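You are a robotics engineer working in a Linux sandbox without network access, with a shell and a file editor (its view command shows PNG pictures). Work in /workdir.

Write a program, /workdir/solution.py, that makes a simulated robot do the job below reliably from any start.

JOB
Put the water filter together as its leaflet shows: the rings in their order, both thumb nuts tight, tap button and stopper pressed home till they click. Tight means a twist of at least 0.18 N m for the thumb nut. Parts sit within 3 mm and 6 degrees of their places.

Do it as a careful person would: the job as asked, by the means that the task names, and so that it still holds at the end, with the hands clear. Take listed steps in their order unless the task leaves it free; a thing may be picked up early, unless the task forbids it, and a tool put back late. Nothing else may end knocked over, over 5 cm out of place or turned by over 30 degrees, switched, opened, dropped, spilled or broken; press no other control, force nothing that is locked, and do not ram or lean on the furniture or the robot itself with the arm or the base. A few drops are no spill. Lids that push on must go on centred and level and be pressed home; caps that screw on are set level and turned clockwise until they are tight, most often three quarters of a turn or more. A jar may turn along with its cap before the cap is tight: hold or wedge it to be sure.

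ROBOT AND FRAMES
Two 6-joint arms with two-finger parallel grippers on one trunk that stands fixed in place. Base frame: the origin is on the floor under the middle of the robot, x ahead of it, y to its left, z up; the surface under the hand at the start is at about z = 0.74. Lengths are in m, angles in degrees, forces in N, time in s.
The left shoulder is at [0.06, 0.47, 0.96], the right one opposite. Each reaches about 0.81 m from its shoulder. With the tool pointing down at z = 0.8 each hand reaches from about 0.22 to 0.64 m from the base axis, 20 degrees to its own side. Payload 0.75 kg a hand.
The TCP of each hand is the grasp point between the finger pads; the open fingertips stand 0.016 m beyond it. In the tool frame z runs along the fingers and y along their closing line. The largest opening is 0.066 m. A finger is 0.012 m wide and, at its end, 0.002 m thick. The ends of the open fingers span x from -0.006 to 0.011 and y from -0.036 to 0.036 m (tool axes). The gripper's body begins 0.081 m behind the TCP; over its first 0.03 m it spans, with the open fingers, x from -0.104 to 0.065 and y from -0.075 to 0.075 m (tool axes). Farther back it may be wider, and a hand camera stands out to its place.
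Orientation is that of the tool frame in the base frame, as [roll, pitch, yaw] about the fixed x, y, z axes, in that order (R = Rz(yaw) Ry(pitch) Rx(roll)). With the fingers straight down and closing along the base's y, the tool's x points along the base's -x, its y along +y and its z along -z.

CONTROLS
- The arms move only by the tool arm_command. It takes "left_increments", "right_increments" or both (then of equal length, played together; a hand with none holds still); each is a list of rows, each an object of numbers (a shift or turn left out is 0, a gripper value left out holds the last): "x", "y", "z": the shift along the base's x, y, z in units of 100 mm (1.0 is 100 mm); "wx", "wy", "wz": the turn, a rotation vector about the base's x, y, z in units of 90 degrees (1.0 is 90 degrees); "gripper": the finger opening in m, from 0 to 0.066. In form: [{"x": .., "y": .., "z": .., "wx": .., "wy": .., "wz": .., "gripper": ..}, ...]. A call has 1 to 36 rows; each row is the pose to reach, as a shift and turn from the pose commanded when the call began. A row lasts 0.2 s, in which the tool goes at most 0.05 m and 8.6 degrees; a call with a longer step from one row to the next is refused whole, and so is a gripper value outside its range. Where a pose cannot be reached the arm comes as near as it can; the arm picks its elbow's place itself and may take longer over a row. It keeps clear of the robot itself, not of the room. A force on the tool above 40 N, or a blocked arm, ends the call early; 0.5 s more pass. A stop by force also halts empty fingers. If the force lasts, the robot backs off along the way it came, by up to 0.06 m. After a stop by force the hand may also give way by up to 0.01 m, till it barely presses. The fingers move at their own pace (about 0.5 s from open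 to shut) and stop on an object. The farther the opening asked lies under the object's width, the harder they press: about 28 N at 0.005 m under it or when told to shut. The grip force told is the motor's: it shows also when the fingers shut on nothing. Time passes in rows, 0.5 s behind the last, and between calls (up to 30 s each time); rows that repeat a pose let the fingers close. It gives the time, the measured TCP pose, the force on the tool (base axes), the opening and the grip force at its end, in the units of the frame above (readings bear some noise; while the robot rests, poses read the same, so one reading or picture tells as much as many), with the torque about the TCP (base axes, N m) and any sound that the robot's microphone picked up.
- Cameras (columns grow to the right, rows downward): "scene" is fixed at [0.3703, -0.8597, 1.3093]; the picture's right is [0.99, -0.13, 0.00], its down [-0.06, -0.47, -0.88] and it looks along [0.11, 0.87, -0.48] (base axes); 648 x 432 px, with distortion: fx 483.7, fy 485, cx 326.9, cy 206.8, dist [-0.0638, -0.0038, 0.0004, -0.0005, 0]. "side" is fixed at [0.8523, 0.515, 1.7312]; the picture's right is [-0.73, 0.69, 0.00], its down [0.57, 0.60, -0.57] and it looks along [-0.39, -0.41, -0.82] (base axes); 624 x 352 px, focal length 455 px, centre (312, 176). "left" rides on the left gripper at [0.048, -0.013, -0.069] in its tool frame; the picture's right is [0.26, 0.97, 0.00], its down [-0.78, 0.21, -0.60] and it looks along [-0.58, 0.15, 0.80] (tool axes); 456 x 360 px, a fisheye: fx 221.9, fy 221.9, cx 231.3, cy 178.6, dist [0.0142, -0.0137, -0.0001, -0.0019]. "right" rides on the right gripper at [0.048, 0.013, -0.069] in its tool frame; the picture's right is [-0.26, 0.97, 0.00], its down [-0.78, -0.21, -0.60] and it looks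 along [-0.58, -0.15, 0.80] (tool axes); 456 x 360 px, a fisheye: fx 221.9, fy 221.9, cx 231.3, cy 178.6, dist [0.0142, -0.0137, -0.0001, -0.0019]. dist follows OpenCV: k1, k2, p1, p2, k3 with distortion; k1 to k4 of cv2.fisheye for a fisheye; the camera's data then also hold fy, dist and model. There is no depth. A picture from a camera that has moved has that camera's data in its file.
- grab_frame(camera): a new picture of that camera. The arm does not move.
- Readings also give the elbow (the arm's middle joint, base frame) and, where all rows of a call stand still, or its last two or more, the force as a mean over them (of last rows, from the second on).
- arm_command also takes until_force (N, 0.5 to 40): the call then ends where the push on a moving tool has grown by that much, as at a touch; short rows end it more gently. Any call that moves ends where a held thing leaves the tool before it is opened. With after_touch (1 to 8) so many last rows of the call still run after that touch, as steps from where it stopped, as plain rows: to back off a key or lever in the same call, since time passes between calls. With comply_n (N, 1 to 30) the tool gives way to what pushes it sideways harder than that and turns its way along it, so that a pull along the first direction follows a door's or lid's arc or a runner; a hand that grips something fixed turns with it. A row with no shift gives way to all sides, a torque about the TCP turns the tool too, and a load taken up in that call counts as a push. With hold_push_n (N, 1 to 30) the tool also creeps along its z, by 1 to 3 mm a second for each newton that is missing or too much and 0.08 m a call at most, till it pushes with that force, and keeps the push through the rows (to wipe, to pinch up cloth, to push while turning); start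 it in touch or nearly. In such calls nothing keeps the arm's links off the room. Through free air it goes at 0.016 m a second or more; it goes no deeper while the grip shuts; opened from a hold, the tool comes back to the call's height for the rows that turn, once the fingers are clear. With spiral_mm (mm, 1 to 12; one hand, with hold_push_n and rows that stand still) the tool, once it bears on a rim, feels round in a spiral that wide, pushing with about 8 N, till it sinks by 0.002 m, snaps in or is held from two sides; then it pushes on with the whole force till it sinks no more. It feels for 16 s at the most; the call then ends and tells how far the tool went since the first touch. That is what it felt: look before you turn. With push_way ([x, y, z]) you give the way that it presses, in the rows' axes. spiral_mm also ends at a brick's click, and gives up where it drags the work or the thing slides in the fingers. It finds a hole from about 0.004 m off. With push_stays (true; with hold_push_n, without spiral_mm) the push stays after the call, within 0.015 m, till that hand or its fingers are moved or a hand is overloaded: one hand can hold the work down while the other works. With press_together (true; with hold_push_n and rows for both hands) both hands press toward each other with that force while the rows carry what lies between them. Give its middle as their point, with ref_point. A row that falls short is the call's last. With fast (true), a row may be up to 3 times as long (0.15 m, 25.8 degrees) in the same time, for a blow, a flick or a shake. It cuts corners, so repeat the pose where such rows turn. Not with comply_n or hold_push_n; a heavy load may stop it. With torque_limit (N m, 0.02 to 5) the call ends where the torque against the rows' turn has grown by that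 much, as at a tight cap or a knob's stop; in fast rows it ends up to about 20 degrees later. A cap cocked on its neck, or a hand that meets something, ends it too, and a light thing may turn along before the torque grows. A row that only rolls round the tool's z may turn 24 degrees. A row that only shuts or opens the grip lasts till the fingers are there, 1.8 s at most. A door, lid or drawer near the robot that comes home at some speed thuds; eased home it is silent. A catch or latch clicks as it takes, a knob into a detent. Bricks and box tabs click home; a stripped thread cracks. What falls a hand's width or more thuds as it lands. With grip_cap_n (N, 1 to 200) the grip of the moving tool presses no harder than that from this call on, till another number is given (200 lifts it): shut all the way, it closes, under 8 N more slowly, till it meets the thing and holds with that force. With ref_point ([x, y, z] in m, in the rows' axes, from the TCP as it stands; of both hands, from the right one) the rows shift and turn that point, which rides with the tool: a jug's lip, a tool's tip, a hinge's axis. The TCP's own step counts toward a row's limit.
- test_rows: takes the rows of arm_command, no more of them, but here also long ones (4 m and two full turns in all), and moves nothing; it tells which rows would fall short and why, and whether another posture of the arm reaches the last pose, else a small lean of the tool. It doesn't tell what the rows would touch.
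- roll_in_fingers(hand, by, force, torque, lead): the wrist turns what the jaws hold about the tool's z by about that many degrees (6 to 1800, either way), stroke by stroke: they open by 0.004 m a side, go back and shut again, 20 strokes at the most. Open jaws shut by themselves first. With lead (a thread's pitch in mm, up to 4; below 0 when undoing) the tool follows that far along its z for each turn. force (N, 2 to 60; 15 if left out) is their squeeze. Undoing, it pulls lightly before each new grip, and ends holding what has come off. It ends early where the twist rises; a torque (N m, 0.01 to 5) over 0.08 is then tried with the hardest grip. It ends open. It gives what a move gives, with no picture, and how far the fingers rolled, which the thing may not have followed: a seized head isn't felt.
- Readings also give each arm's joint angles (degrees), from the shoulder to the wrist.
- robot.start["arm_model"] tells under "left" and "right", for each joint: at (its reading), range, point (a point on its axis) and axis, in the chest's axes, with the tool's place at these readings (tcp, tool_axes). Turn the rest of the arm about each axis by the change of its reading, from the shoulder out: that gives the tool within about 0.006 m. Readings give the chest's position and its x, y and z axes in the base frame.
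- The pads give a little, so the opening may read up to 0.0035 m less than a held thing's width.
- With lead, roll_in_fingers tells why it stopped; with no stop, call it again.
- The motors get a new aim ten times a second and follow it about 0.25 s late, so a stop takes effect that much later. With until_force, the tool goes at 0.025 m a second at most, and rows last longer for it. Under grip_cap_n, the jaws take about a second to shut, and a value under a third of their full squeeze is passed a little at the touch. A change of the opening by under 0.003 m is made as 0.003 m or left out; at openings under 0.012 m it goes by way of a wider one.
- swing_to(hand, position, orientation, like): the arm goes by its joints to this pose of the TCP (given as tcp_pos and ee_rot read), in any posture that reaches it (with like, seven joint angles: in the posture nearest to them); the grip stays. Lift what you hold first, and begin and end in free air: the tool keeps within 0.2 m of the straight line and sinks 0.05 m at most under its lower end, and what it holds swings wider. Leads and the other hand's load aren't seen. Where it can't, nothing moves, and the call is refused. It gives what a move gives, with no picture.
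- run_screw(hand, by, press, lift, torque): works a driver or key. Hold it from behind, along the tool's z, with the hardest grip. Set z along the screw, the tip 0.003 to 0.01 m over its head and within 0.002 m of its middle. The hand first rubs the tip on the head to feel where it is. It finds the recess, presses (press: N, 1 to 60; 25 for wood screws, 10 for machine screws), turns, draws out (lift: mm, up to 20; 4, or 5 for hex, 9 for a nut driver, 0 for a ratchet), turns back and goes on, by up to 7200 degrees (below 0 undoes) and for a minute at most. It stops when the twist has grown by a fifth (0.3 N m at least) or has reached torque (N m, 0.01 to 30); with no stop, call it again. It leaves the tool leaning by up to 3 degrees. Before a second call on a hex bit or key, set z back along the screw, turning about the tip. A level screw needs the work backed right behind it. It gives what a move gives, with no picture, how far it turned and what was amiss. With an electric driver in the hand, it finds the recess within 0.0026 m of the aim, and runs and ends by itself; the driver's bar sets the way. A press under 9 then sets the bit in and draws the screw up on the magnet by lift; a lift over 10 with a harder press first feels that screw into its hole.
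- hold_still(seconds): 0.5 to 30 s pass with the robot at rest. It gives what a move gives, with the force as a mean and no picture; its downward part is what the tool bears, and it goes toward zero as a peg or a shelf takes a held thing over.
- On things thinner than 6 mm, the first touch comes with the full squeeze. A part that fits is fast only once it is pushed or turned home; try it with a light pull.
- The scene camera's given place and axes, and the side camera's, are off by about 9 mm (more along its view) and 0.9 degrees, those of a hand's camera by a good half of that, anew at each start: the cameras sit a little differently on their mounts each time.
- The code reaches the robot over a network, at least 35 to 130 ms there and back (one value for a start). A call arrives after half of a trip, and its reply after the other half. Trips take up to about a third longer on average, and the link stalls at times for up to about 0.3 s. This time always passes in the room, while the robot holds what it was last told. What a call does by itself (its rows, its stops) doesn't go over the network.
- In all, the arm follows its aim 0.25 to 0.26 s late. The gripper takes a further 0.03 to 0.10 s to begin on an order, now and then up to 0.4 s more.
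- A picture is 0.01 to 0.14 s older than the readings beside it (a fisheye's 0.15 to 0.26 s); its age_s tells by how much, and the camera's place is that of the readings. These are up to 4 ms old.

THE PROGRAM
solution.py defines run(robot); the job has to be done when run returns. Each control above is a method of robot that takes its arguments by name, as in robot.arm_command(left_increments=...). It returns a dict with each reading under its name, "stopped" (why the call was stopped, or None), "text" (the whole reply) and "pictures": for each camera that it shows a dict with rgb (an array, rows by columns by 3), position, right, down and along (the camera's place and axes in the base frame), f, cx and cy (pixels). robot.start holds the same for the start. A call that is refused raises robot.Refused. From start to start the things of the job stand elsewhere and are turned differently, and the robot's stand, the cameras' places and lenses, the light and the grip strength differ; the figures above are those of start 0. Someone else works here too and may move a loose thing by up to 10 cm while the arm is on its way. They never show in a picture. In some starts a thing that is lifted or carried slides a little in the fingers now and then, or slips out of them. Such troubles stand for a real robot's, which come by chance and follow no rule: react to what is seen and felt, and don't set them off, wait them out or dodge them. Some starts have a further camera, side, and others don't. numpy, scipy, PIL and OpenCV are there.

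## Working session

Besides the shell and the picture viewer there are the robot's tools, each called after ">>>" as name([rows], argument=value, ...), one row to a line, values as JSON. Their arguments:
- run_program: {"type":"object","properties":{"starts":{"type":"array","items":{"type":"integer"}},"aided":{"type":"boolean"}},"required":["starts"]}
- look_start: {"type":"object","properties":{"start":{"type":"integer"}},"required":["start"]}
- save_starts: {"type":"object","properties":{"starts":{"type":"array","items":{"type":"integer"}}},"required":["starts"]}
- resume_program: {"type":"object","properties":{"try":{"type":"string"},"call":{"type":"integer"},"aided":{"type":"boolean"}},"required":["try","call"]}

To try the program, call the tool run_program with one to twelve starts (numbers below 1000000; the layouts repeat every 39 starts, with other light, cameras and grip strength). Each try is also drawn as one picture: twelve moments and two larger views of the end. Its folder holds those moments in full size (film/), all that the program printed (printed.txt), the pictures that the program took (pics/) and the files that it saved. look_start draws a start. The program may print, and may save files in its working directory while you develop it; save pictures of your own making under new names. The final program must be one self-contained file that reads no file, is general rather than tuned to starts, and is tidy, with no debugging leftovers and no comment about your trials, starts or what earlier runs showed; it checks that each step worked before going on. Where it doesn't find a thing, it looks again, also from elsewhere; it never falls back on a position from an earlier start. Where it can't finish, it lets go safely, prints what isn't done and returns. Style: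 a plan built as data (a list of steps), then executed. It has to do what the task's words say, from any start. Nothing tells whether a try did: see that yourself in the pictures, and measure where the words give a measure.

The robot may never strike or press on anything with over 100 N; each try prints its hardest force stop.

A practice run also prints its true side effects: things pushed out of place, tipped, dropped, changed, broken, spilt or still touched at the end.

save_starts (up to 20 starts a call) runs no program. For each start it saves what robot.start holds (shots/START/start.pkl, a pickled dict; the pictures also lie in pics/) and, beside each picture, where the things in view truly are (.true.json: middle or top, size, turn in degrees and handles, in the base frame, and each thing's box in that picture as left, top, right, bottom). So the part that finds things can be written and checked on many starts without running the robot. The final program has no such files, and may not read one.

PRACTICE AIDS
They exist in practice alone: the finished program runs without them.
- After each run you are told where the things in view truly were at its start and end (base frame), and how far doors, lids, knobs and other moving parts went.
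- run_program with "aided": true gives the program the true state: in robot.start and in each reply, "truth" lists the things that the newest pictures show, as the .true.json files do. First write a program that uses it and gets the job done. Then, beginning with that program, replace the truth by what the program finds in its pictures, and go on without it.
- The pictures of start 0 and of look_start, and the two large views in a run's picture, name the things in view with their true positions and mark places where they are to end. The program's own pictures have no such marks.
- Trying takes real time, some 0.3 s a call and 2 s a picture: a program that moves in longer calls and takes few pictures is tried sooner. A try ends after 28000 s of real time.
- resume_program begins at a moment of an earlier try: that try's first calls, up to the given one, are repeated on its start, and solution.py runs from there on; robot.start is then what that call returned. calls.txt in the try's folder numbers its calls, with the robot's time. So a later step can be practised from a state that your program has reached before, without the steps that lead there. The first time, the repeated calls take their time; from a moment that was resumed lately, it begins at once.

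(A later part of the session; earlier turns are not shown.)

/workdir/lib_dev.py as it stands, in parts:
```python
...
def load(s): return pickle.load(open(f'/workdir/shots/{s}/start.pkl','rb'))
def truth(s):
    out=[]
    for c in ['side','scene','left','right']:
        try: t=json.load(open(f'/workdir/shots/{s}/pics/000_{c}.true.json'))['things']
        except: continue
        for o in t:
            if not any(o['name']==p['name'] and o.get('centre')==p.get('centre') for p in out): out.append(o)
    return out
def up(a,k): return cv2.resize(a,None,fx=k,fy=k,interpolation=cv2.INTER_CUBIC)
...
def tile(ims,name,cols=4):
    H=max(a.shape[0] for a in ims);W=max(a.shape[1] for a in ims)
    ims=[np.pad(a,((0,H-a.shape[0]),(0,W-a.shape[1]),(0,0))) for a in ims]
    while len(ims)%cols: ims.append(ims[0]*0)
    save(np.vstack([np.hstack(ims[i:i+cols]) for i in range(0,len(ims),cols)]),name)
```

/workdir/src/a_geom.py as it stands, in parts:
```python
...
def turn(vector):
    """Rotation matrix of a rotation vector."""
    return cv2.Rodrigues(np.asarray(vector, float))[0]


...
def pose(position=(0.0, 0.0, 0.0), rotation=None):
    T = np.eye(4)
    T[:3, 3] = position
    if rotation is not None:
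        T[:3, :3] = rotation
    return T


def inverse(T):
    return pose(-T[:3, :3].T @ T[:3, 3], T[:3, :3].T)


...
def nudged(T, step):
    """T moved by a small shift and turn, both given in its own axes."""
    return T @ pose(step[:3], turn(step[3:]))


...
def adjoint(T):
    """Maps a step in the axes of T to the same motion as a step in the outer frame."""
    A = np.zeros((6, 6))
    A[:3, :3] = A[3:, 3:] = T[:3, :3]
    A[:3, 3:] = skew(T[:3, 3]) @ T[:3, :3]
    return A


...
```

View /workdir/v/a.png

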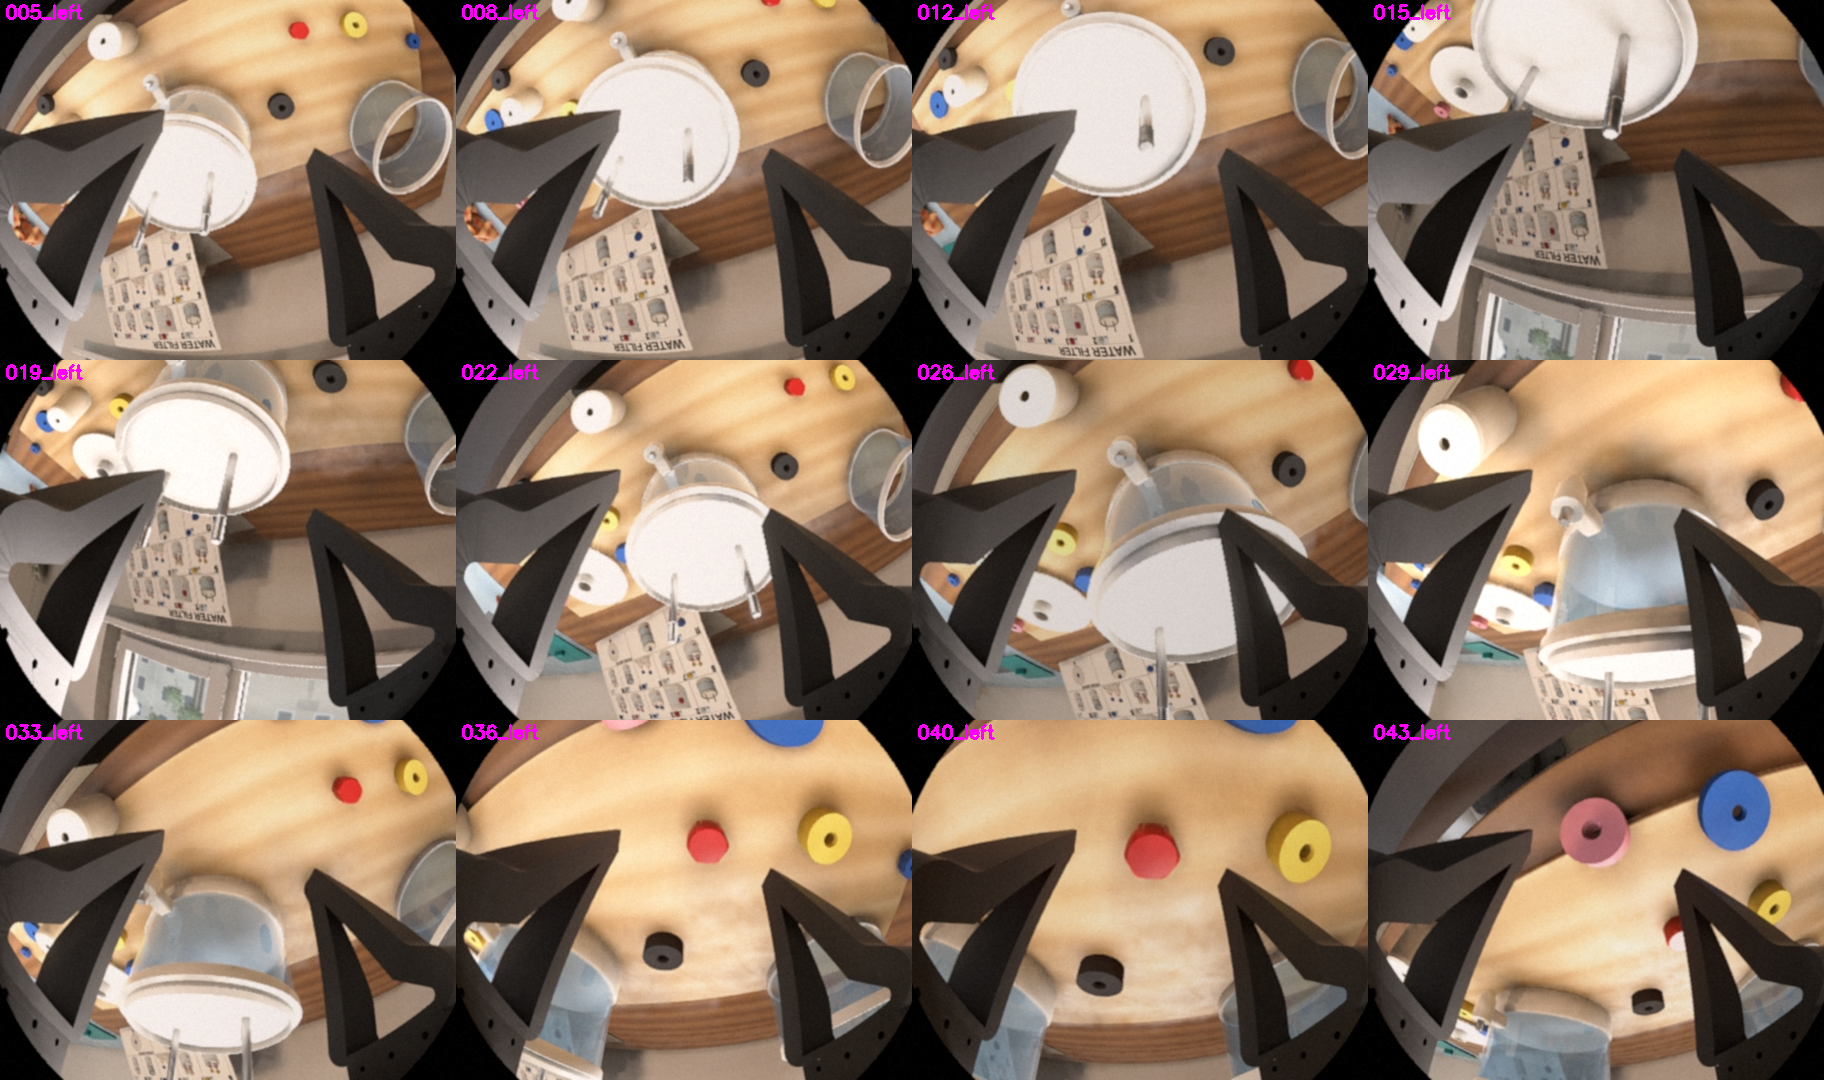

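```bash
cd /workdir && cat cal2.py && python -c "
from lib_dev import *
L=lambda n:np.array(Image.open('runs/004_start0/pics/%s.png'%n))[...,:3]
tile([up(L('015_left')[0:180,90:350],3.5),up(L('029_left')[110:360,150:410],3.5)[:630],up(L('026_left')[50:230,160:420],3.5),up(L('033_left')[180:360,100:360],3.5)],'a',2)
"
```

```text
from dev_fit import *
SH={'rubber seat':[(0.005,0.028,0,0.009)],'mineral ring':[(0.005,0.02,0,0.018)],'thumb nut':[(0.004,0.0143,0,0.016)],'ceramic candle':[(0.005,0.027,0,0.062)],'filler stopper':[(0,0.0193,0.011,0.025)],'tank lid':[(0,0.088,0.008,0.012)],'upper tank':[(0.08,0.086,0.103,0.105)],'filter base':[]}
SH['carbon ring']=SH['sand ring']=SH['mineral ring']
def dark(pic):
    m=(pic.smooth.max(2)<95).astype(np.uint8); m=cv2.morphologyEx(m,cv2.MORPH_OPEN,np.ones((3,3)))
    n,l,st,_=cv2.connectedComponentsWithStats(m); big=np.isin(l,[i for i in range(1,n) if st[i,4]>5000])
    pic.usable[cv2.dilate(big.astype(np.uint8),np.ones((7,7)))>0]=0
def samples(pic,C,things):
    PP=[];DD=[]
    for tubes,T in things:
        eye=carry(inverse(T),C[:3,3]); P,D,_=edges(tubes,eye); ok=through(tubes,eye,P)<2e-4
        PP.append(carry(T,P[ok]));DD.append(D[ok]@T[:3,:3].T)
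    P=np.vstack(PP);D=np.vstack(DD)
    ok=np.ones(len(P),bool)
    for tubes,T in things: ok&=through(tubes,carry(inverse(T),C[:3,3]),carry(inverse(T),P))<5e-4
    ok&=through([(0,0.088,0,0.135)],C[:3,3]-BASE,P-BASE)<1e-3
    Pc=carry(inverse(C),P); uv=pic.project(Pc); ok&=pic.shows(uv)
    return P[ok],Pc[ok],(D@C[:3,:3])[ok],uv[ok]
def solve(pic,things,C):
    g=pic.smooth; gx=cv2.Sobel(g,cv2.CV_32F,1,0)/4; gy=cv2.Sobel(g,cv2.CV_32F,0,1)/4
    E=cv2.GaussianBlur(np.minimum(np.sqrt((gx**2+gy**2).sum(2)),40),(0,0),1.5); E-=cv2.GaussianBlur(E,(0,0),6)
    P,Pc,D,uv=samples(pic,C,things); best=(-1e9,)
    for a in np.arange(-7,7.1,0.5):
      for b in np.arange(-7,7.1,0.5):
        for c in (-4,-2,0,2,4):
            C2=turned_about(C,pic.tool[:3,3]-pic.tool[:3,2]*0.1,C[:3,:3]@np.radians([a,b,c]))
            s=pic.sample(pic.project(carry(inverse(C2),P))[None],E).sum()
            if s>best[0]: best=(s,C2)
    C0=C; C=best[1]
    for w in (8,8,6,6,4,4,3,3,2,2,2):
        P,Pc,D,uv=samples(pic,C,things); S=pic.slopes(Pc); t=np.einsum('nij,nj->ni',S,D); t/=norm(t,axis=1)[:,None]; n=t[:,::-1]*[1,-1]
        off,mag=search(pic,uv,n,w); g=np.einsum('ni,nij->nj',n,S); J=-np.c_[g,np.cross(Pc,g)]
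        x=np.zeros(6)
        for _ in range(5):
            W=np.clip((mag-3)/12,0,1)/(1+((off-J@x)/(w/4))**2); pr=np.diag([1/0.02**2]*3+[1/0.1**2]*3)
            H=J.T@(J*W[:,None]); x=np.linalg.solve(H+pr,J.T@(W*off)+pr@difference(C,C0))
        C=nudged(C,x)
    pic.H=H; pic.uv=uv; pic.q_=(W.sum(),np.median(abs(off)))
    return C
if __name__=='__main__':
  res=[]
  for run in sys.argv[1:]:
    V,log=views(run); tr=log[0][2]['truth']
    b=[o for o in tr if o['name']=='filter base'][0]; y=rad(b['yaw']); BASE=np.array([b['centre'][0]-0.0195*math.sin(y),b['centre'][1]+0.0195*math.cos(y),0.752])
    things=[(SH[o['name']],pose(o['centre'][:2]+o['foot_top_z'][:1])) for o in tr if o['tilt']==0 and SH[o['name']]]
    ims=[]
    for pic in V:
        dark(pic)
        try: C=solve(pic,things,pic.read_pose)
        except Exception as e: print(pic.i,e); continue
        T=C@inverse(pic.read_pose)@pic.tool; d=difference(pic.tool,T)
        print(pic.i,pic.h,'tool-frame d',d[:3]*1000,np.degrees(d[3:]),np.round(pic.q_,2),np.sqrt(np.diag(np.linalg.inv(pic.H+1e-3*np.eye(6))))*[1e3,1e3,1e3,57,57,57])
        ims.append(draw(pic,pic.uv,1)); res.append(dict(run=run,i=pic.i,h=pic.h,C=C,H=pic.H,q=pic.q,tool=pic.tool,read=pic.read_pose,n=pic.q_,force=pic.force,moment=pic.moment))
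    tile(ims[:24],'a',6)
  pickle.dump(res,open('cal2.pkl','wb'))
```

View /workdir/v/a.png

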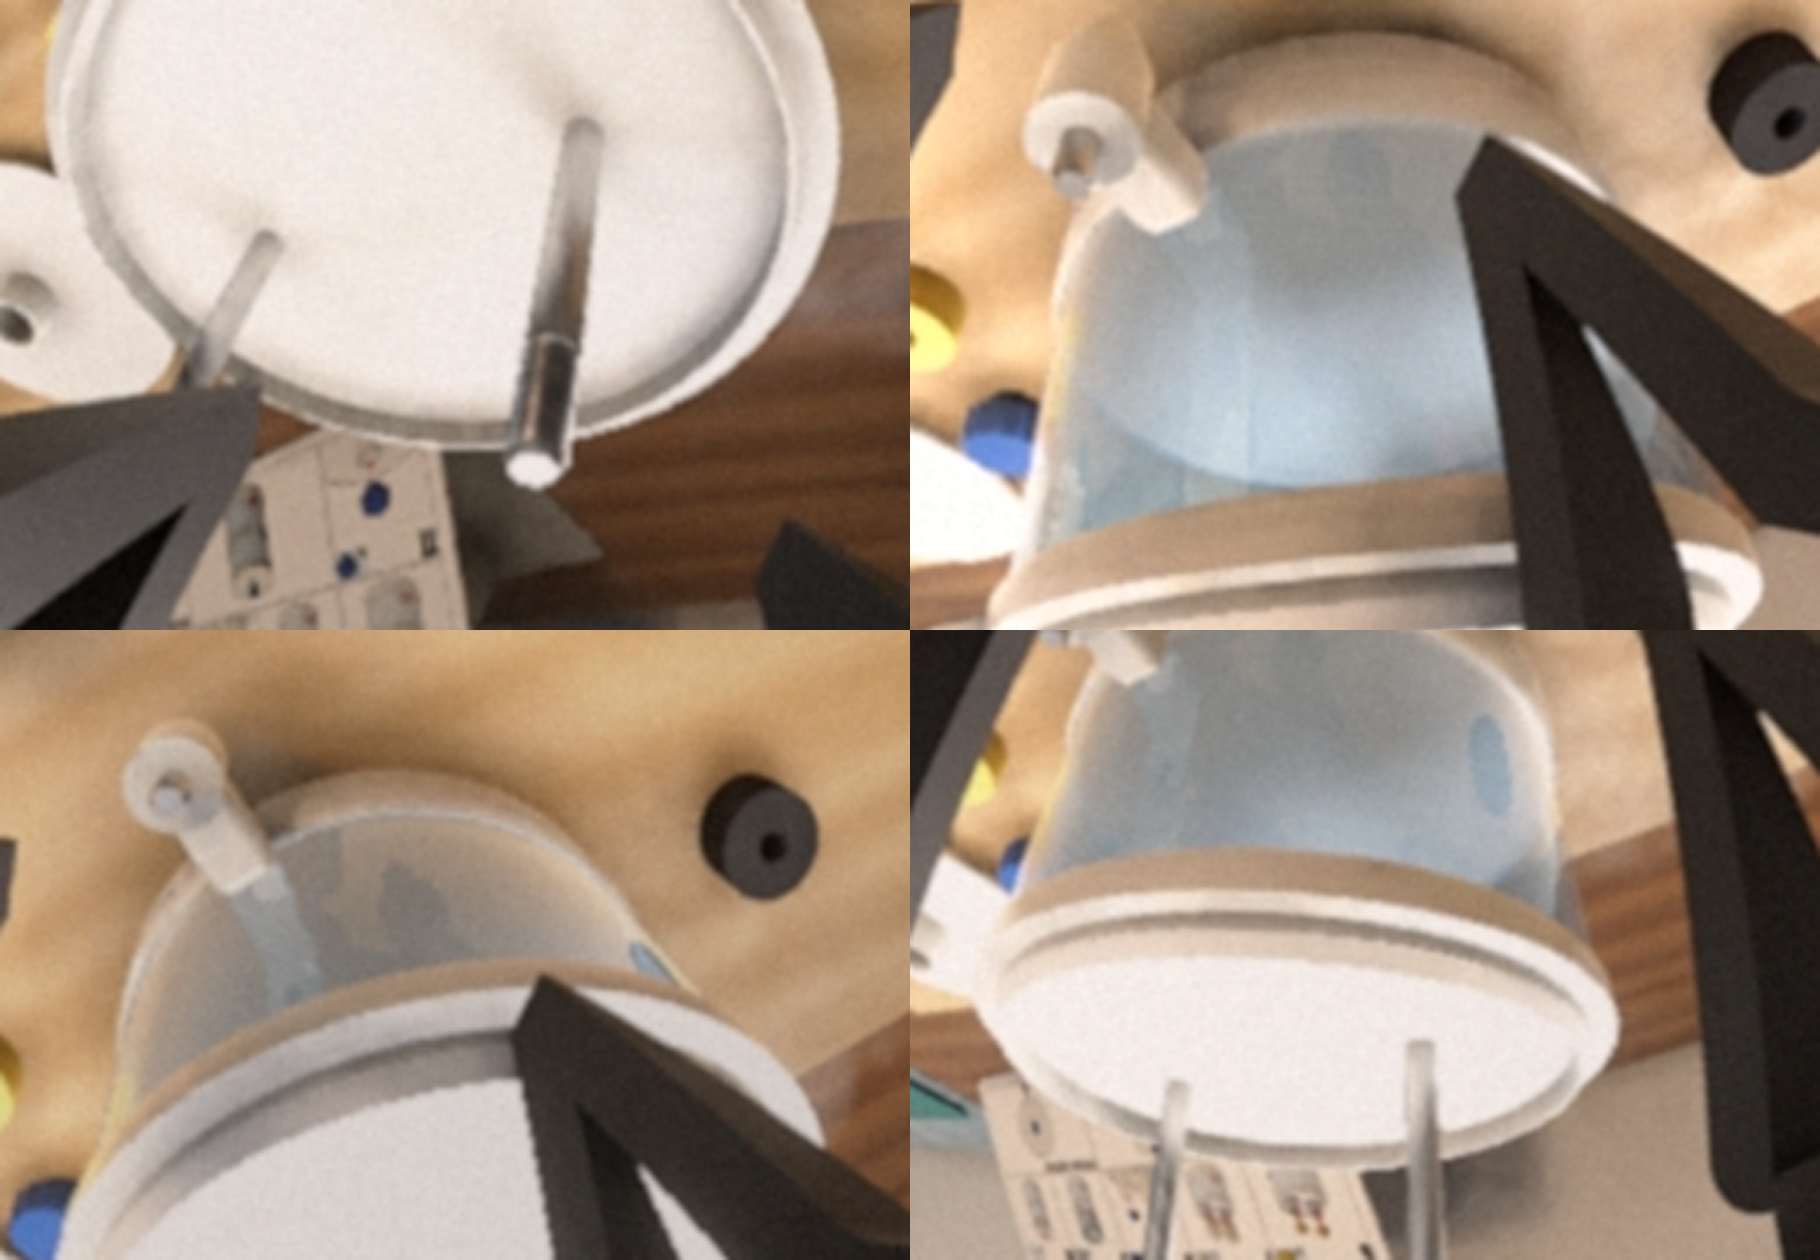

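View /workdir/v/b.png

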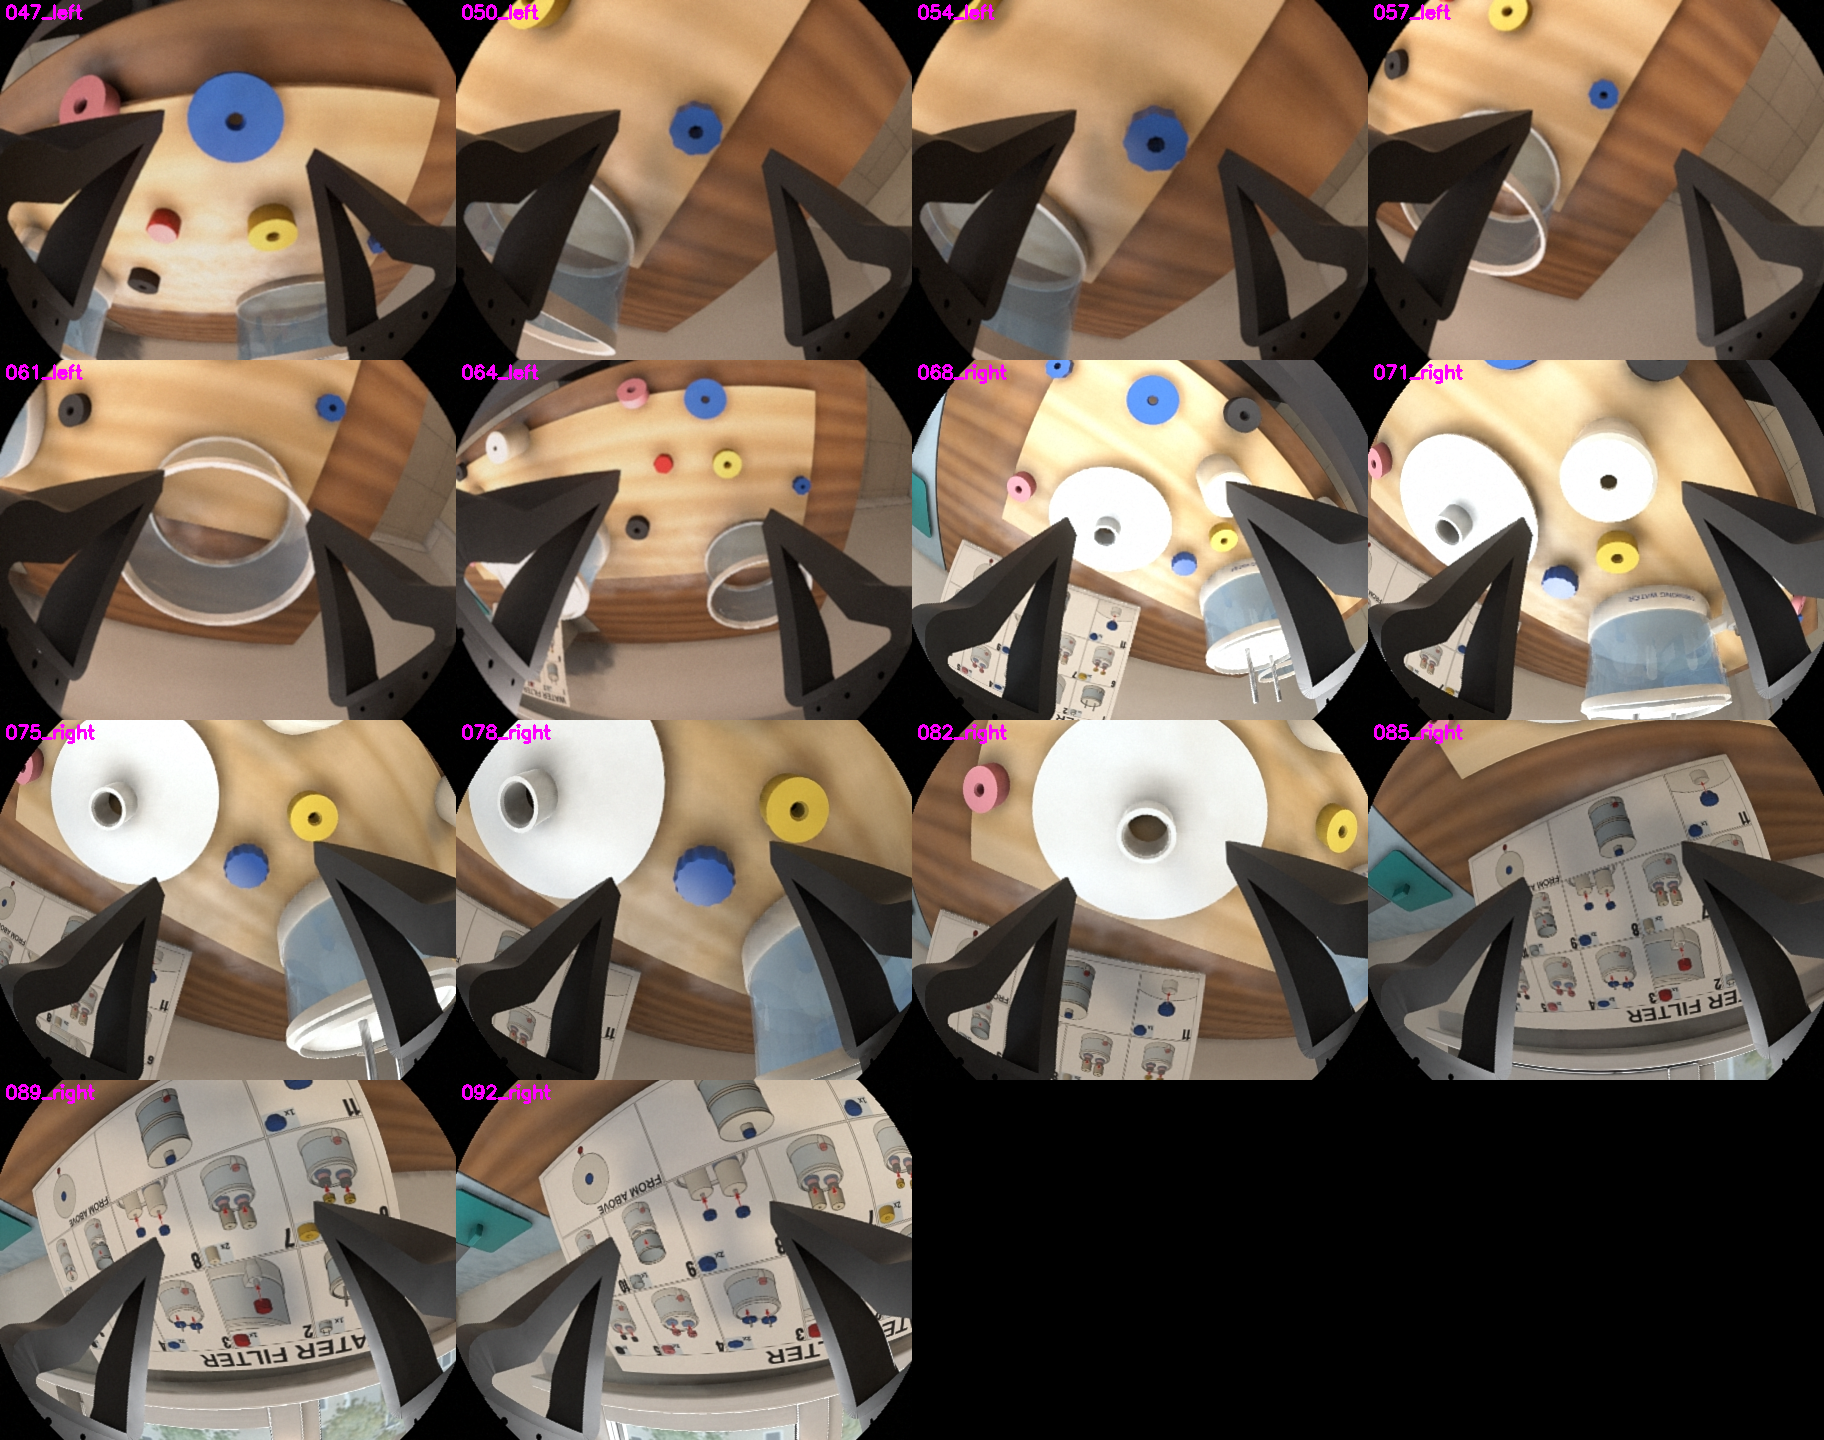

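```bash
cd /workdir && python -c "
from lib_dev import *
np.set_printoptions(precision=4,suppress=True,linewidth=200)
s=load(0); print([k for k in s]); print(s['arm_model']['left']); 
A=[]
for i in range(39):
    s=load(i); m=s['arm_model']
    j=lambda h:m[h]['joints']
    A.append(np.r_[s['chest position'],np.ravel(s['chest axes'])[[0,4,8]],j('left')[0]['point'],j('right')[0]['point'],s['left_tcp_pos'],s['right_tcp_pos']])
A=np.array(A); print(A.min(0)); print(A.max(0))
p=s['pictures']['left']; print({k:v for k,v in p.items() if k!='rgb'})
print(sum('side' in load(i)['pictures'] for i in range(39)))
"; cat runs/008_start0/out.txt | head -60
```

```text
['stopped', 'text', 'time', 'left_tcp_pos', 'left_ee_rot', 'left_force', 'left_moment', 'left_opening', 'left_grasp_force', 'left_joint angles', 'left_elbow', 'right_tcp_pos', 'right_ee_rot', 'right_force', 'right_moment', 'right_opening', 'right_grasp_force', 'right_joint angles', 'right_elbow', 'chest position', 'chest axes', 'pictures', 'arm_model']
{'at': [49.25, 1.23, 0.0, 81.76, 0.1, 98.17, 49.15], 'range': [[-175.0, 175.0], [-104.0, 70.0], [0.0, 0.0], [2.0, 178.0], [-175.0, 175.0], [-105.0, 126.0], [-175.0, 175.0]], 'point': [[0.06, 0.47, -0.048], [0.06, 0.47, 0.0], [0.06, 0.47, 0.0], [0.1031, 0.42, 0.2986], [0.2326, 0.2696, 0.3231], [0.2974, 0.1944, 0.3353], [0.2959, 0.1959, 0.2306]], 'axis': [[0.0, 0.0, -1.0], [0.7576, 0.6527, 0.0], [0.0, 0.0, 0.0], [0.7576, 0.6527, 0.0], [-0.6478, 0.7519, -0.1221], [0.7577, 0.6525, -0.0018], [0.0145, -0.0141, 0.9998]], 'slides': [False, False, False, False, False, False, False], 'tcp': [0.2946, 0.1972, 0.1356], 'tool_axes': [[-0.9999, 0.0012, 0.0137], [0.0014, 0.9999, 0.0141], [-0.0137, 0.0141, -0.9998]]}
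pre [4. 0. 0.] [0. 0. 0.] | [  1.1  -0.1 -11.1] [-0.1  1.6  0.2] [-12.69, 0.2, -3.96]
pre [1. 0. 0.] [0. 0. 0.] | [  0.9   0.  -12.7] [-0.1  1.6  0.1] [8.08, 0.16, 3.32]
x [0.8 0.  0. ] [0. 0. 0.] | [  0.7   0.  -13. ] [-0.1  1.7  0.1] [6.45, 0.21, 2.58]
x [0.6 0.  0. ] [0. 0. 0.] | [  0.6   0.  -13.1] [-0.1  1.7  0.1] [3.03, 0.21, 1.06]
x [0.4 0.  0. ] [0. 0. 0.] | [  0.6   0.  -13.1] [-0.1  1.7  0.1] [0.5, -0.56, -0.88]
x [0.2 0.  0. ] [0. 0. 0.] | [  0.5   0.  -13.2] [-0.1  1.7  0.1] [3.75, 0.32, 1.35]
x [0. 0. 0.] [0. 0. 0.] | [  0.6   0.1 -13.3] [-0.1  1.7  0.1] [3.3, -0.16, 1.75]
x [-0.2  0.   0. ] [0. 0. 0.] | [  0.6   0.1 -13.3] [-0.1  1.7  0.1] [1.16, -0.24, -0.26]
x [-0.4  0.   0. ] [0. 0. 0.] | [  0.4   0.1 -13.5] [-0.1  1.7  0.1] [8.23, 0.2, 2.4]
x [-0.6  0.   0. ] [0. 0. 0.] | [  0.2   0.1 -13.6] [-0.1  1.8  0.1] [7.25, 0.19, 1.86]
x [-0.8  0.   0. ] [0. 0. 0.] | [ -0.1  -0.1 -14.5] [-0.1  1.8  0.1] [9.39, 0.19, 2.85]
x [-1.  0.  0.] [0. 0. 0.] | [ -0.3  -0.1 -14.7] [-0.1  1.8  0.1] [8.06, 0.0, 2.4]
x [-1.2  0.   0. ] [0. 0. 0.] | [ -0.5  -0.1 -15.1] [-0.1  1.8  0.1] [6.93, 0.01, 1.87]
x [-1.4  0.   0. ] [0. 0. 0.] | [ -0.7  -0.1 -15.2] [-0.1  1.9  0.1] [8.82, 0.22, 2.28]
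x [-1.6  0.   0. ] [0. 0. 0.] | [ -0.9  -0.1 -15.3] [-0.1  1.9  0.1] [7.96, 0.17, 1.55]
x [-1.8  0.   0. ] [0. 0. 0.] | [ -1.   -0.1 -15.3] [-0.1  1.9  0.1] [6.92, 0.37, 1.49]
A [0.2 0.  0. ] [0. 0. 0.] | [ -1.   0. -15.] [-0.1  1.9  0.1] [-7.42, 0.19, -3.59]
B [-1.8  0.   0. ] [0. 0. 0.] | [ -1.1  -0.1 -15. ] [-0.1  1.9  0.1] [9.77, 0.13, 2.46]
A [0.2 0.  0. ] [0. 0. 0.] | [ -0.9  -0.1 -14.8] [-0.1  1.8  0.1] [-5.55, 0.27, -1.9]
B [-1.8  0.   0. ] [0. 0. 0.] | [ -1.2  -0.3 -14.4] [-0.1  1.8  0.1] [4.7, -0.34, 1.31]
A [0.2 0.  0. ] [0. 0. 0.] | [ -1.1  -0.2 -14.3] [-0.1  1.8  0.1] [-1.37, -0.31, -0.73]
B [-1.8  0.   0. ] [0. 0. 0.] | [ -1.2  -0.2 -14.3] [-0.1  1.8  0.1] [7.37, -0.4, 1.27]
wy [-1.8  0.   0. ] [0.   0.06 0.  ] | [ -1.4  -0.1 -14.3] [-0.1  1.8  0.1] [6.24, -0.21, 1.02]
wy [-1.8  0.   0. ] [0.   0.12 0.  ] | [ -1.6  -0.1 -14.8] [-0.1  1.8  0.1] [10.06, 0.31, 3.0]
wy [-1.8  0.   0. ] [0.   0.18 0.  ] | [ -1.7  -0.1 -15.1] [-0.1  1.9  0.1] [8.87, 0.14, 1.83]
wy [-1.8  0.   0. ] [0.   0.24 0.  ] | [ -1.9  -0.2 -15. ] [-0.1  1.9  0.1] [1.33, 0.17, -1.64]
wy [-1.8  0.   0. ] [0.  0.3 0. ] | [ -2.   -0.1 -14.8] [-0.1  1.9  0.1] [1.57, -0.39, -1.29]
wy [-1.8  0.   0. ] [0.   0.36 0.  ] | [ -2.   -0.1 -14.7] [-0.1  1.9  0.1] [3.48, -0.3, 0.17]
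wy [-1.8  0.   0. ] [0.   0.42 0.  ] | [ -2.8   1.  -14.7] [0.3 2.1 0. ] [-2.41, 0.6, -2.62]
wy [-1.8  0.   0. ] [0.   0.48 0.  ] | [ -3.8   0.6 -15. ] [0.2 2.5 0.1] [-2.63, 0.52, -2.6]
wy [-1.8  0.   0. ] [0.   0.54 0.  ] | [ -3.7   0.5 -14.6] [0.2 2.4 0.1] [-2.83, 0.06, -2.56]
wy [-1.8  0.   0. ] [0.  0.6 0. ] | [ -3.5   0.4 -14.5] [0.1 2.4 0. ] [-2.13, 0.01, -2.22]
pre [-1.8 10.   0. ] [0.  0.6 0. ] | [ -3.8   7.7 -14.3] [ 0.   2.4 -0.1] [-3.23, -1.26, -1.75]
y [-1.8 10.5  0. ] [0.  0.6 0. ] | [ -3.8   8.3 -14.2] [ 0.   2.4 -0.1] [-5.86, -1.33, -3.13]
y [-1.8 11.   0. ] [0.  0.6 0. ] | [ -3.7   8.6 -13.7] [ 0.   2.4 -0.1] [-5.02, -1.38, -2.71]
y [-1.8 11.5  0. ] [0.  0.6 0. ] | [ -3.6   8.8 -13.4] [0.  2.4 0. ] [-4.13, -1.24, -2.42]
y [-1.8 12.   0. ] [0.  0.6 0. ] | [ -3.5   9.  -13.2] [0.  2.3 0. ] [-3.54, -0.74, -1.85]
y [-1.8 12.5  0. ] [0.  0.6 0. ] | [ -3.4   9.5 -12.8] [ 0.   2.3 -0.1] [-0.25, -1.39, -1.04]
y [-1.8 13.   0. ] [0.  0.6 0. ] | [ -3.4   9.7 -12.7] [ 0.   2.3 -0.1] [-2.66, -0.97, -1.21]
y [-1.8 13.5  0. ] [0.  0.6 0. ] | [ -3.2  10.4 -12.6] [ 0.   2.3 -0.1] [-4.62, -1.21, -1.55]
y [-1.8 14.   0. ] [0.  0.6 0. ] | [ -3.   10.7 -12.5] [ 0.   2.2 -0.1] [-4.04, -1.11, -1.36]
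y [-1.8 14.5  0. ] [0.  0.6 0. ] | [ -2.9  11.3 -12.5] [ 0.   2.2 -0.1] [2.42, -0.95, 1.42]
y [-1.8 15.   0. ] [0.  0.6 0. ] | [ -3.   11.5 -12.7] [ 0.   2.2 -0.1] [2.11, -0.91, 1.46]
y [-1.8 15.5  0. ] [0.  0.6 0. ] | [ -3.3  11.6 -12.8] [0.  2.2 0. ] [1.64, -1.13, 1.14]
y [-1.8 16.   0. ] [0.  0.6 0. ] | [ -3.3  11.9 -12.8] [0.  2.2 0. ] [0.7, -0.78, 0.42]
y [-1.8 16.5  0. ] [0.  0.6 0. ] | [ -3.1  12.5 -12.9] [ 0.   2.2 -0.1] [-0.11, -1.06, -0.05]
y [-1.8 17.   0. ] [0.  0.6 0. ] | [ -3.   12.9 -12.7] [ 0.   2.2 -0.1] [-5.72, -1.54, -2.19]
y [-1.8 17.5  0. ] [0.  0.6 0. ] | [ -3.1  13.3 -12.3] [ 0.   2.2 -0.1] [-6.57, -1.37, -2.45]
y [-1.8 18.   0. ] [0.  0.6 0. ] | [ -3.1  13.8 -12.2] [ 0.   2.2 -0.1] [-5.71, -1.27, -2.44]Traceback (most recent call last):
  File "<string>", line 9, in <module>
    A.append(np.r_[s['chest position'],np.ravel(s['chest axes'])[[0,4,8]],j('left')[0]['point'],j('right')[0]['point'],s['left_tcp_pos'],s['right_tcp_pos']])
                                                                          ~^^^^^^^^
  File "<string>", line 8, in <lambda>
    j=lambda h:m[h]['joints']
               ~~~~^^^^^^^^^^
KeyError: 'joints'
```

```bash
cd /workdir && python -c "
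from lib_dev import *
np.set_printoptions(precision=4,suppress=True,linewidth=200)
A=[]
for i in range(39):
    s=load(i); m=s['arm_model']
    A.append(np.r_[s['chest position'],np.ravel(s['chest axes'])[[0,4,8]],m['left']['point'][1],m['right']['point'][1],s['left_tcp_pos'],s['right_tcp_pos']])
A=np.array(A); print(A.min(0)); print(A.max(0))
p=s['pictures']['left']; print({k:v for k,v in p.items() if k!='rgb'})
print(sum('side' in load(i)['pictures'] for i in range(39)))
print([np.round(load(i)['pictures']['scene']['position'],2).tolist() for i in range(0,39,3)])
for i in range(39):
    b=[o for o in truth(i) if o['name']=='filter base'][0]; y=np.radians(b['yaw']); c=np.array(b['centre'][:2])+0.0195*np.array([-np.sin(y),np.cos(y)]); u=np.array([np.cos(y),np.sin(y)])
    d=lambda p:[round(float(np.hypot(*(p-[0.06,s*0.47]))),2) for s in (1,-1)]
    print(i,c.round(3),b['yaw'],'axis',d(c),'rods',d(c-0.038*u),d(c+0.038*u))
"
```

```text
[-0.0002 -0.0002  0.9598  1.      1.      1.      0.06    0.47    0.      0.06   -0.47    0.      0.2598  0.0253  1.0037  0.2826 -0.469   1.0048]
[ 0.0001  0.0002  0.9603  1.      1.      1.      0.06    0.47    0.      0.06   -0.47    0.      0.4127  0.2927  1.0991  0.4183 -0.0413  1.1378]
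{'position': array([0.2827, 0.1128, 1.1044]), 'right': array([-0.2519,  0.9675,  0.021 ]), 'down': array([0.7861, 0.192 , 0.5875]), 'along': array([ 0.5644,  0.1645, -0.809 ]), 'f': 221.9, 'cx': 231.3, 'cy': 178.6, 'fy': 221.9, 'dist': array([ 0.0142, -0.0137, -0.0001, -0.0019]), 'model': 'fisheye', 'age_s': 0.155}
39
[[0.37, -0.86, 1.31], [0.21, -0.9, 1.13], [0.14, -1.11, 1.16], [0.14, -0.81, 1.24], [0.06, -0.9, 1.29], [-0.01, -0.92, 1.34], [0.21, -1.89, 1.34], [0.07, -1.62, 1.51], [-0.01, -0.84, 1.27], [0.28, -0.84, 1.3], [0.08, 0.8, 1.15], [0.24, -1.01, 1.11], [0.15, -1.04, 1.11]]
0 [0.436 0.095] -93.0 axis [0.53, 0.68] rods [0.51, 0.71] [0.56, 0.65]
1 [ 0.514 -0.024] -90.0 axis [0.67, 0.64] rods [0.64, 0.66] [0.7, 0.61]
2 [0.517 0.029] -100.0 axis [0.64, 0.68] rods [0.62, 0.71] [0.66, 0.64]
3 [ 0.435 -0.026] -88.0 axis [0.62, 0.58] rods [0.59, 0.61] [0.65, 0.55]
4 [ 0.521 -0.056] -89.0 axis [0.7, 0.62] rods [0.67, 0.65] [0.73, 0.6]
5 [ 0.58  -0.035] -90.0 axis [0.72, 0.68] rods [0.7, 0.7] [0.75, 0.65]
6 [ 0.477 -0.102] -88.0 axis [0.71, 0.56] rods [0.68, 0.58] [0.74, 0.53]
7 [0.588 0.007] -86.0 axis [0.7, 0.71] rods [0.68, 0.74] [0.73, 0.69]
8 [ 0.496 -0.107] -91.0 axis [0.72, 0.57] rods [0.69, 0.59] [0.75, 0.54]
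9 [0.566 0.052] -87.0 axis [0.66, 0.73] rods [0.63, 0.75] [0.68, 0.7]
10 [0.444 0.052] -88.0 axis [0.57, 0.65] rods [0.54, 0.68] [0.6, 0.62]
11 [0.523 0.009] -91.0 axis [0.65, 0.67] rods [0.63, 0.69] [0.68, 0.64]
12 [ 0.482 -0.001] -91.0 axis [0.63, 0.63] rods [0.61, 0.66] [0.66, 0.6]
13 [ 0.442 -0.017] -93.0 axis [0.62, 0.59] rods [0.59, 0.62] [0.65, 0.56]
14 [ 0.481 -0.053] -91.0 axis [0.67, 0.59] rods [0.64, 0.62] [0.7, 0.57]
15 [ 0.48  -0.035] -90.0 axis [0.66, 0.6] rods [0.63, 0.63] [0.69, 0.58]
16 [0.428 0.071] -89.0 axis [0.54, 0.65] rods [0.52, 0.69] [0.57, 0.62]
17 [ 0.48  -0.035] -90.0 axis [0.66, 0.6] rods [0.63, 0.63] [0.69, 0.58]
18 [ 0.479 -0.114] -88.0 axis [0.72, 0.55] rods [0.69, 0.57] [0.75, 0.53]
19 [0.431 0.072] -89.0 axis [0.54, 0.66] rods [0.52, 0.69] [0.57, 0.63]
20 [ 0.542 -0.039] -89.0 axis [0.7, 0.65] rods [0.67, 0.67] [0.73, 0.62]
21 [ 0.49  -0.017] -86.0 axis [0.65, 0.63] rods [0.62, 0.65] [0.68, 0.6]
22 [ 0.608 -0.022] 1.0 axis [0.74, 0.71] rods [0.71, 0.68] [0.76, 0.74]
23 [0.476 0.061] -91.0 axis [0.58, 0.67] rods [0.56, 0.71] [0.61, 0.64]
24 [ 0.514 -0.038] -90.0 axis [0.68, 0.63] rods [0.65, 0.65] [0.71, 0.6]
25 [ 0.494 -0.033] -86.0 axis [0.66, 0.62] rods [0.63, 0.64] [0.7, 0.59]
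26 [ 0.477 -0.073] -89.0 axis [0.68, 0.58] rods [0.65, 0.6] [0.72, 0.55]
27 [0.415 0.064] -91.0 axis [0.54, 0.64] rods [0.51, 0.67] [0.57, 0.61]
28 [ 0.473 -0.046] -92.0 axis [0.66, 0.59] rods [0.63, 0.62] [0.69, 0.56]
29 [ 0.48  -0.029] -88.0 axis [0.65, 0.61] rods [0.62, 0.64] [0.68, 0.58]
30 [0.551 0.006] -91.0 axis [0.68, 0.68] rods [0.65, 0.71] [0.7, 0.66]
31 [ 0.559 -0.03 ] -88.0 axis [0.71, 0.67] rods [0.68, 0.69] [0.74, 0.64]
32 [0.506 0.063] -94.0 axis [0.6, 0.69] rods [0.58, 0.73] [0.63, 0.66]
33 [ 0.526 -0.057] -91.0 axis [0.7, 0.62] rods [0.68, 0.65] [0.73, 0.6]
34 [ 0.48  -0.035] -90.0 axis [0.66, 0.6] rods [0.63, 0.63] [0.69, 0.58]
35 [0.425 0.003] -89.0 axis [0.59, 0.6] rods [0.56, 0.63] [0.62, 0.57]
36 [ 0.526 -0.042] -91.0 axis [0.69, 0.63] rods [0.67, 0.66] [0.72, 0.61]
37 [ 0.482 -0.113] -90.0 axis [0.72, 0.55] rods [0.69, 0.58] [0.75, 0.53]
38 [0.533 0.   ] -92.0 axis [0.67, 0.67] rods [0.64, 0.7] [0.69, 0.64]
```

```bash
cd /workdir && cat > src/b_kinematics.py <<'EOF'
# ---------------------------------------------------------------- arm kinematics

UPPER_ARM = np.array([0.0596, 0.0, 0.3])
FOREARM, WRIST_TO_TCP = 0.3, 0.1997
LINKS = np.array([[0, 0, 0], [0, 0, 0], UPPER_ARM, [0, 0, 0], [0, 0, FOREARM], [0, 0, 0]], float)
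JOINT_AXES = (2, 1, 1, 2, 1, 2)


def joint_frames(angles):
    """The frames after each joint and that of the tool, from the shoulder; for one posture or many."""
    angles = np.asarray(angles, float)
    frames, T = [], np.eye(4)
    for joint, axis in enumerate(JOINT_AXES):
        a, b = (axis + 1) % 3, (axis + 2) % 3
        step = np.tile(pose(LINKS[joint]), angles.shape[:-1] + (1, 1))
        step[..., a, a] = step[..., b, b] = np.cos(angles[..., joint])
        step[..., b, a] = np.sin(angles[..., joint])
        step[..., a, b] = -step[..., b, a]
        T = T @ step
        frames.append(T)
    return frames + [T @ pose(WRIST_TO_TCP * UP)]


def jacobian(angles):
    """Shift and turn of the tool, in the shoulder's axes, for each joint's turn."""
    *frames, tool = joint_frames(angles)
    axes = np.array([T[:3, axis] for T, axis in zip(frames, JOINT_AXES)])
    origins = np.array([T[:3, 3] for T in frames])
    return np.hstack([np.cross(axes, tool[:3, 3] - origins), axes]).T


def joint_angles(T):
    """The posture (elbow up, wrist bent forward) for tool poses from the shoulder; NaN beyond reach."""
    wrist = T[..., :3, 3] - WRIST_TO_TCP * T[..., :3, 2]
    upper, crank = norm(UPPER_ARM), math.atan2(UPPER_ARM[0], UPPER_ARM[2])
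    bend = ((wrist ** 2).sum(-1) - upper ** 2 - FOREARM ** 2) / (2 * upper * FOREARM)
    bend = np.arccos(np.where(abs(bend) < 1, bend, np.nan))
    lean = (np.arctan2(np.hypot(wrist[..., 0], wrist[..., 1]), wrist[..., 2])
            - np.arctan2(FOREARM * np.sin(bend), upper + FOREARM * np.cos(bend)))
    arm = [np.arctan2(wrist[..., 1], wrist[..., 0]), lean - crank, bend + crank]
    forearm = joint_frames(np.stack(arm + [np.zeros_like(bend)] * 3, -1))[2]
    M = np.swapaxes(forearm[..., :3, :3], -1, -2) @ T[..., :3, :3]
    return np.stack(arm + [np.arctan2(M[..., 1, 2], M[..., 0, 2]), np.arccos(np.clip(M[..., 2, 2], -1, 1)),
                           np.arctan2(M[..., 2, 1], -M[..., 2, 0])], -1)


class Calibration:
    """How an arm truly stands for its readings: joint offsets, then shoulder and camera mount errors."""

    SPREAD = np.r_[[0.015] * 3, [0.05] * 3, [0.003] * 3, [0.007] * 3, [0.004] * 3, [0.007] * 3]

    def __init__(self, shoulder, mount):
        self.shoulder, self.read_mount = pose(shoulder), mount
        self.errors = np.zeros(18)

    def root(self):
        return nudged(self.shoulder, self.errors[6:12])

    def mount(self):
        return nudged(self.read_mount, self.errors[12:])

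    def frames(self, angles):
        root = self.root()
        return [root @ T for T in joint_frames(angles + self.errors[:6])]

    def tool(self, angles):
        return self.frames(angles)[-1]

    def angles(self, tool):
        return joint_angles(inverse(self.root()) @ tool) - self.errors[:6]

    def read_tool(self, angles):
        return self.shoulder @ joint_frames(angles)[-1]

    def read_angles(self, tool):
        return joint_angles(inverse(self.shoulder) @ tool)

    def camera_slopes(self, angles):
        """Derivative of the camera's pose, as a step in its own axes, by the errors."""
        true = angles + self.errors[:6]
        tool, mount = joint_frames(true)[-1], self.mount()
        joints = adjoint(inverse(mount)) @ np.kron(np.eye(2), tool[:3, :3].T) @ jacobian(true)
        return np.hstack([joints, adjoint(inverse(tool @ mount)), np.eye(6)])


EOF
python -c "
from lib_dev import *
L=lambda n:np.array(Image.open(n))[...,:3]
import glob
f=sorted(glob.glob('runs/005_start27/pics/*_left.png'))[1:]
def g(a):
    a=(255*(a/255.)**0.55).astype(np.uint8); a=up(a,2)
    for x in range(0,456,50): cv2.putText(a,str(x),(2*x,12),0,0.4,(255,0,255),1); a[:6,2*x]=255
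    for y in range(0,360,50): cv2.putText(a,str(y),(0,2*y),0,0.4,(255,0,255),1); a[2*y,:6]=255
    return a
tile([g(L(f[i])) for i in (0,1,4,6)],'a',2)
"
```

```text
(no output)
```

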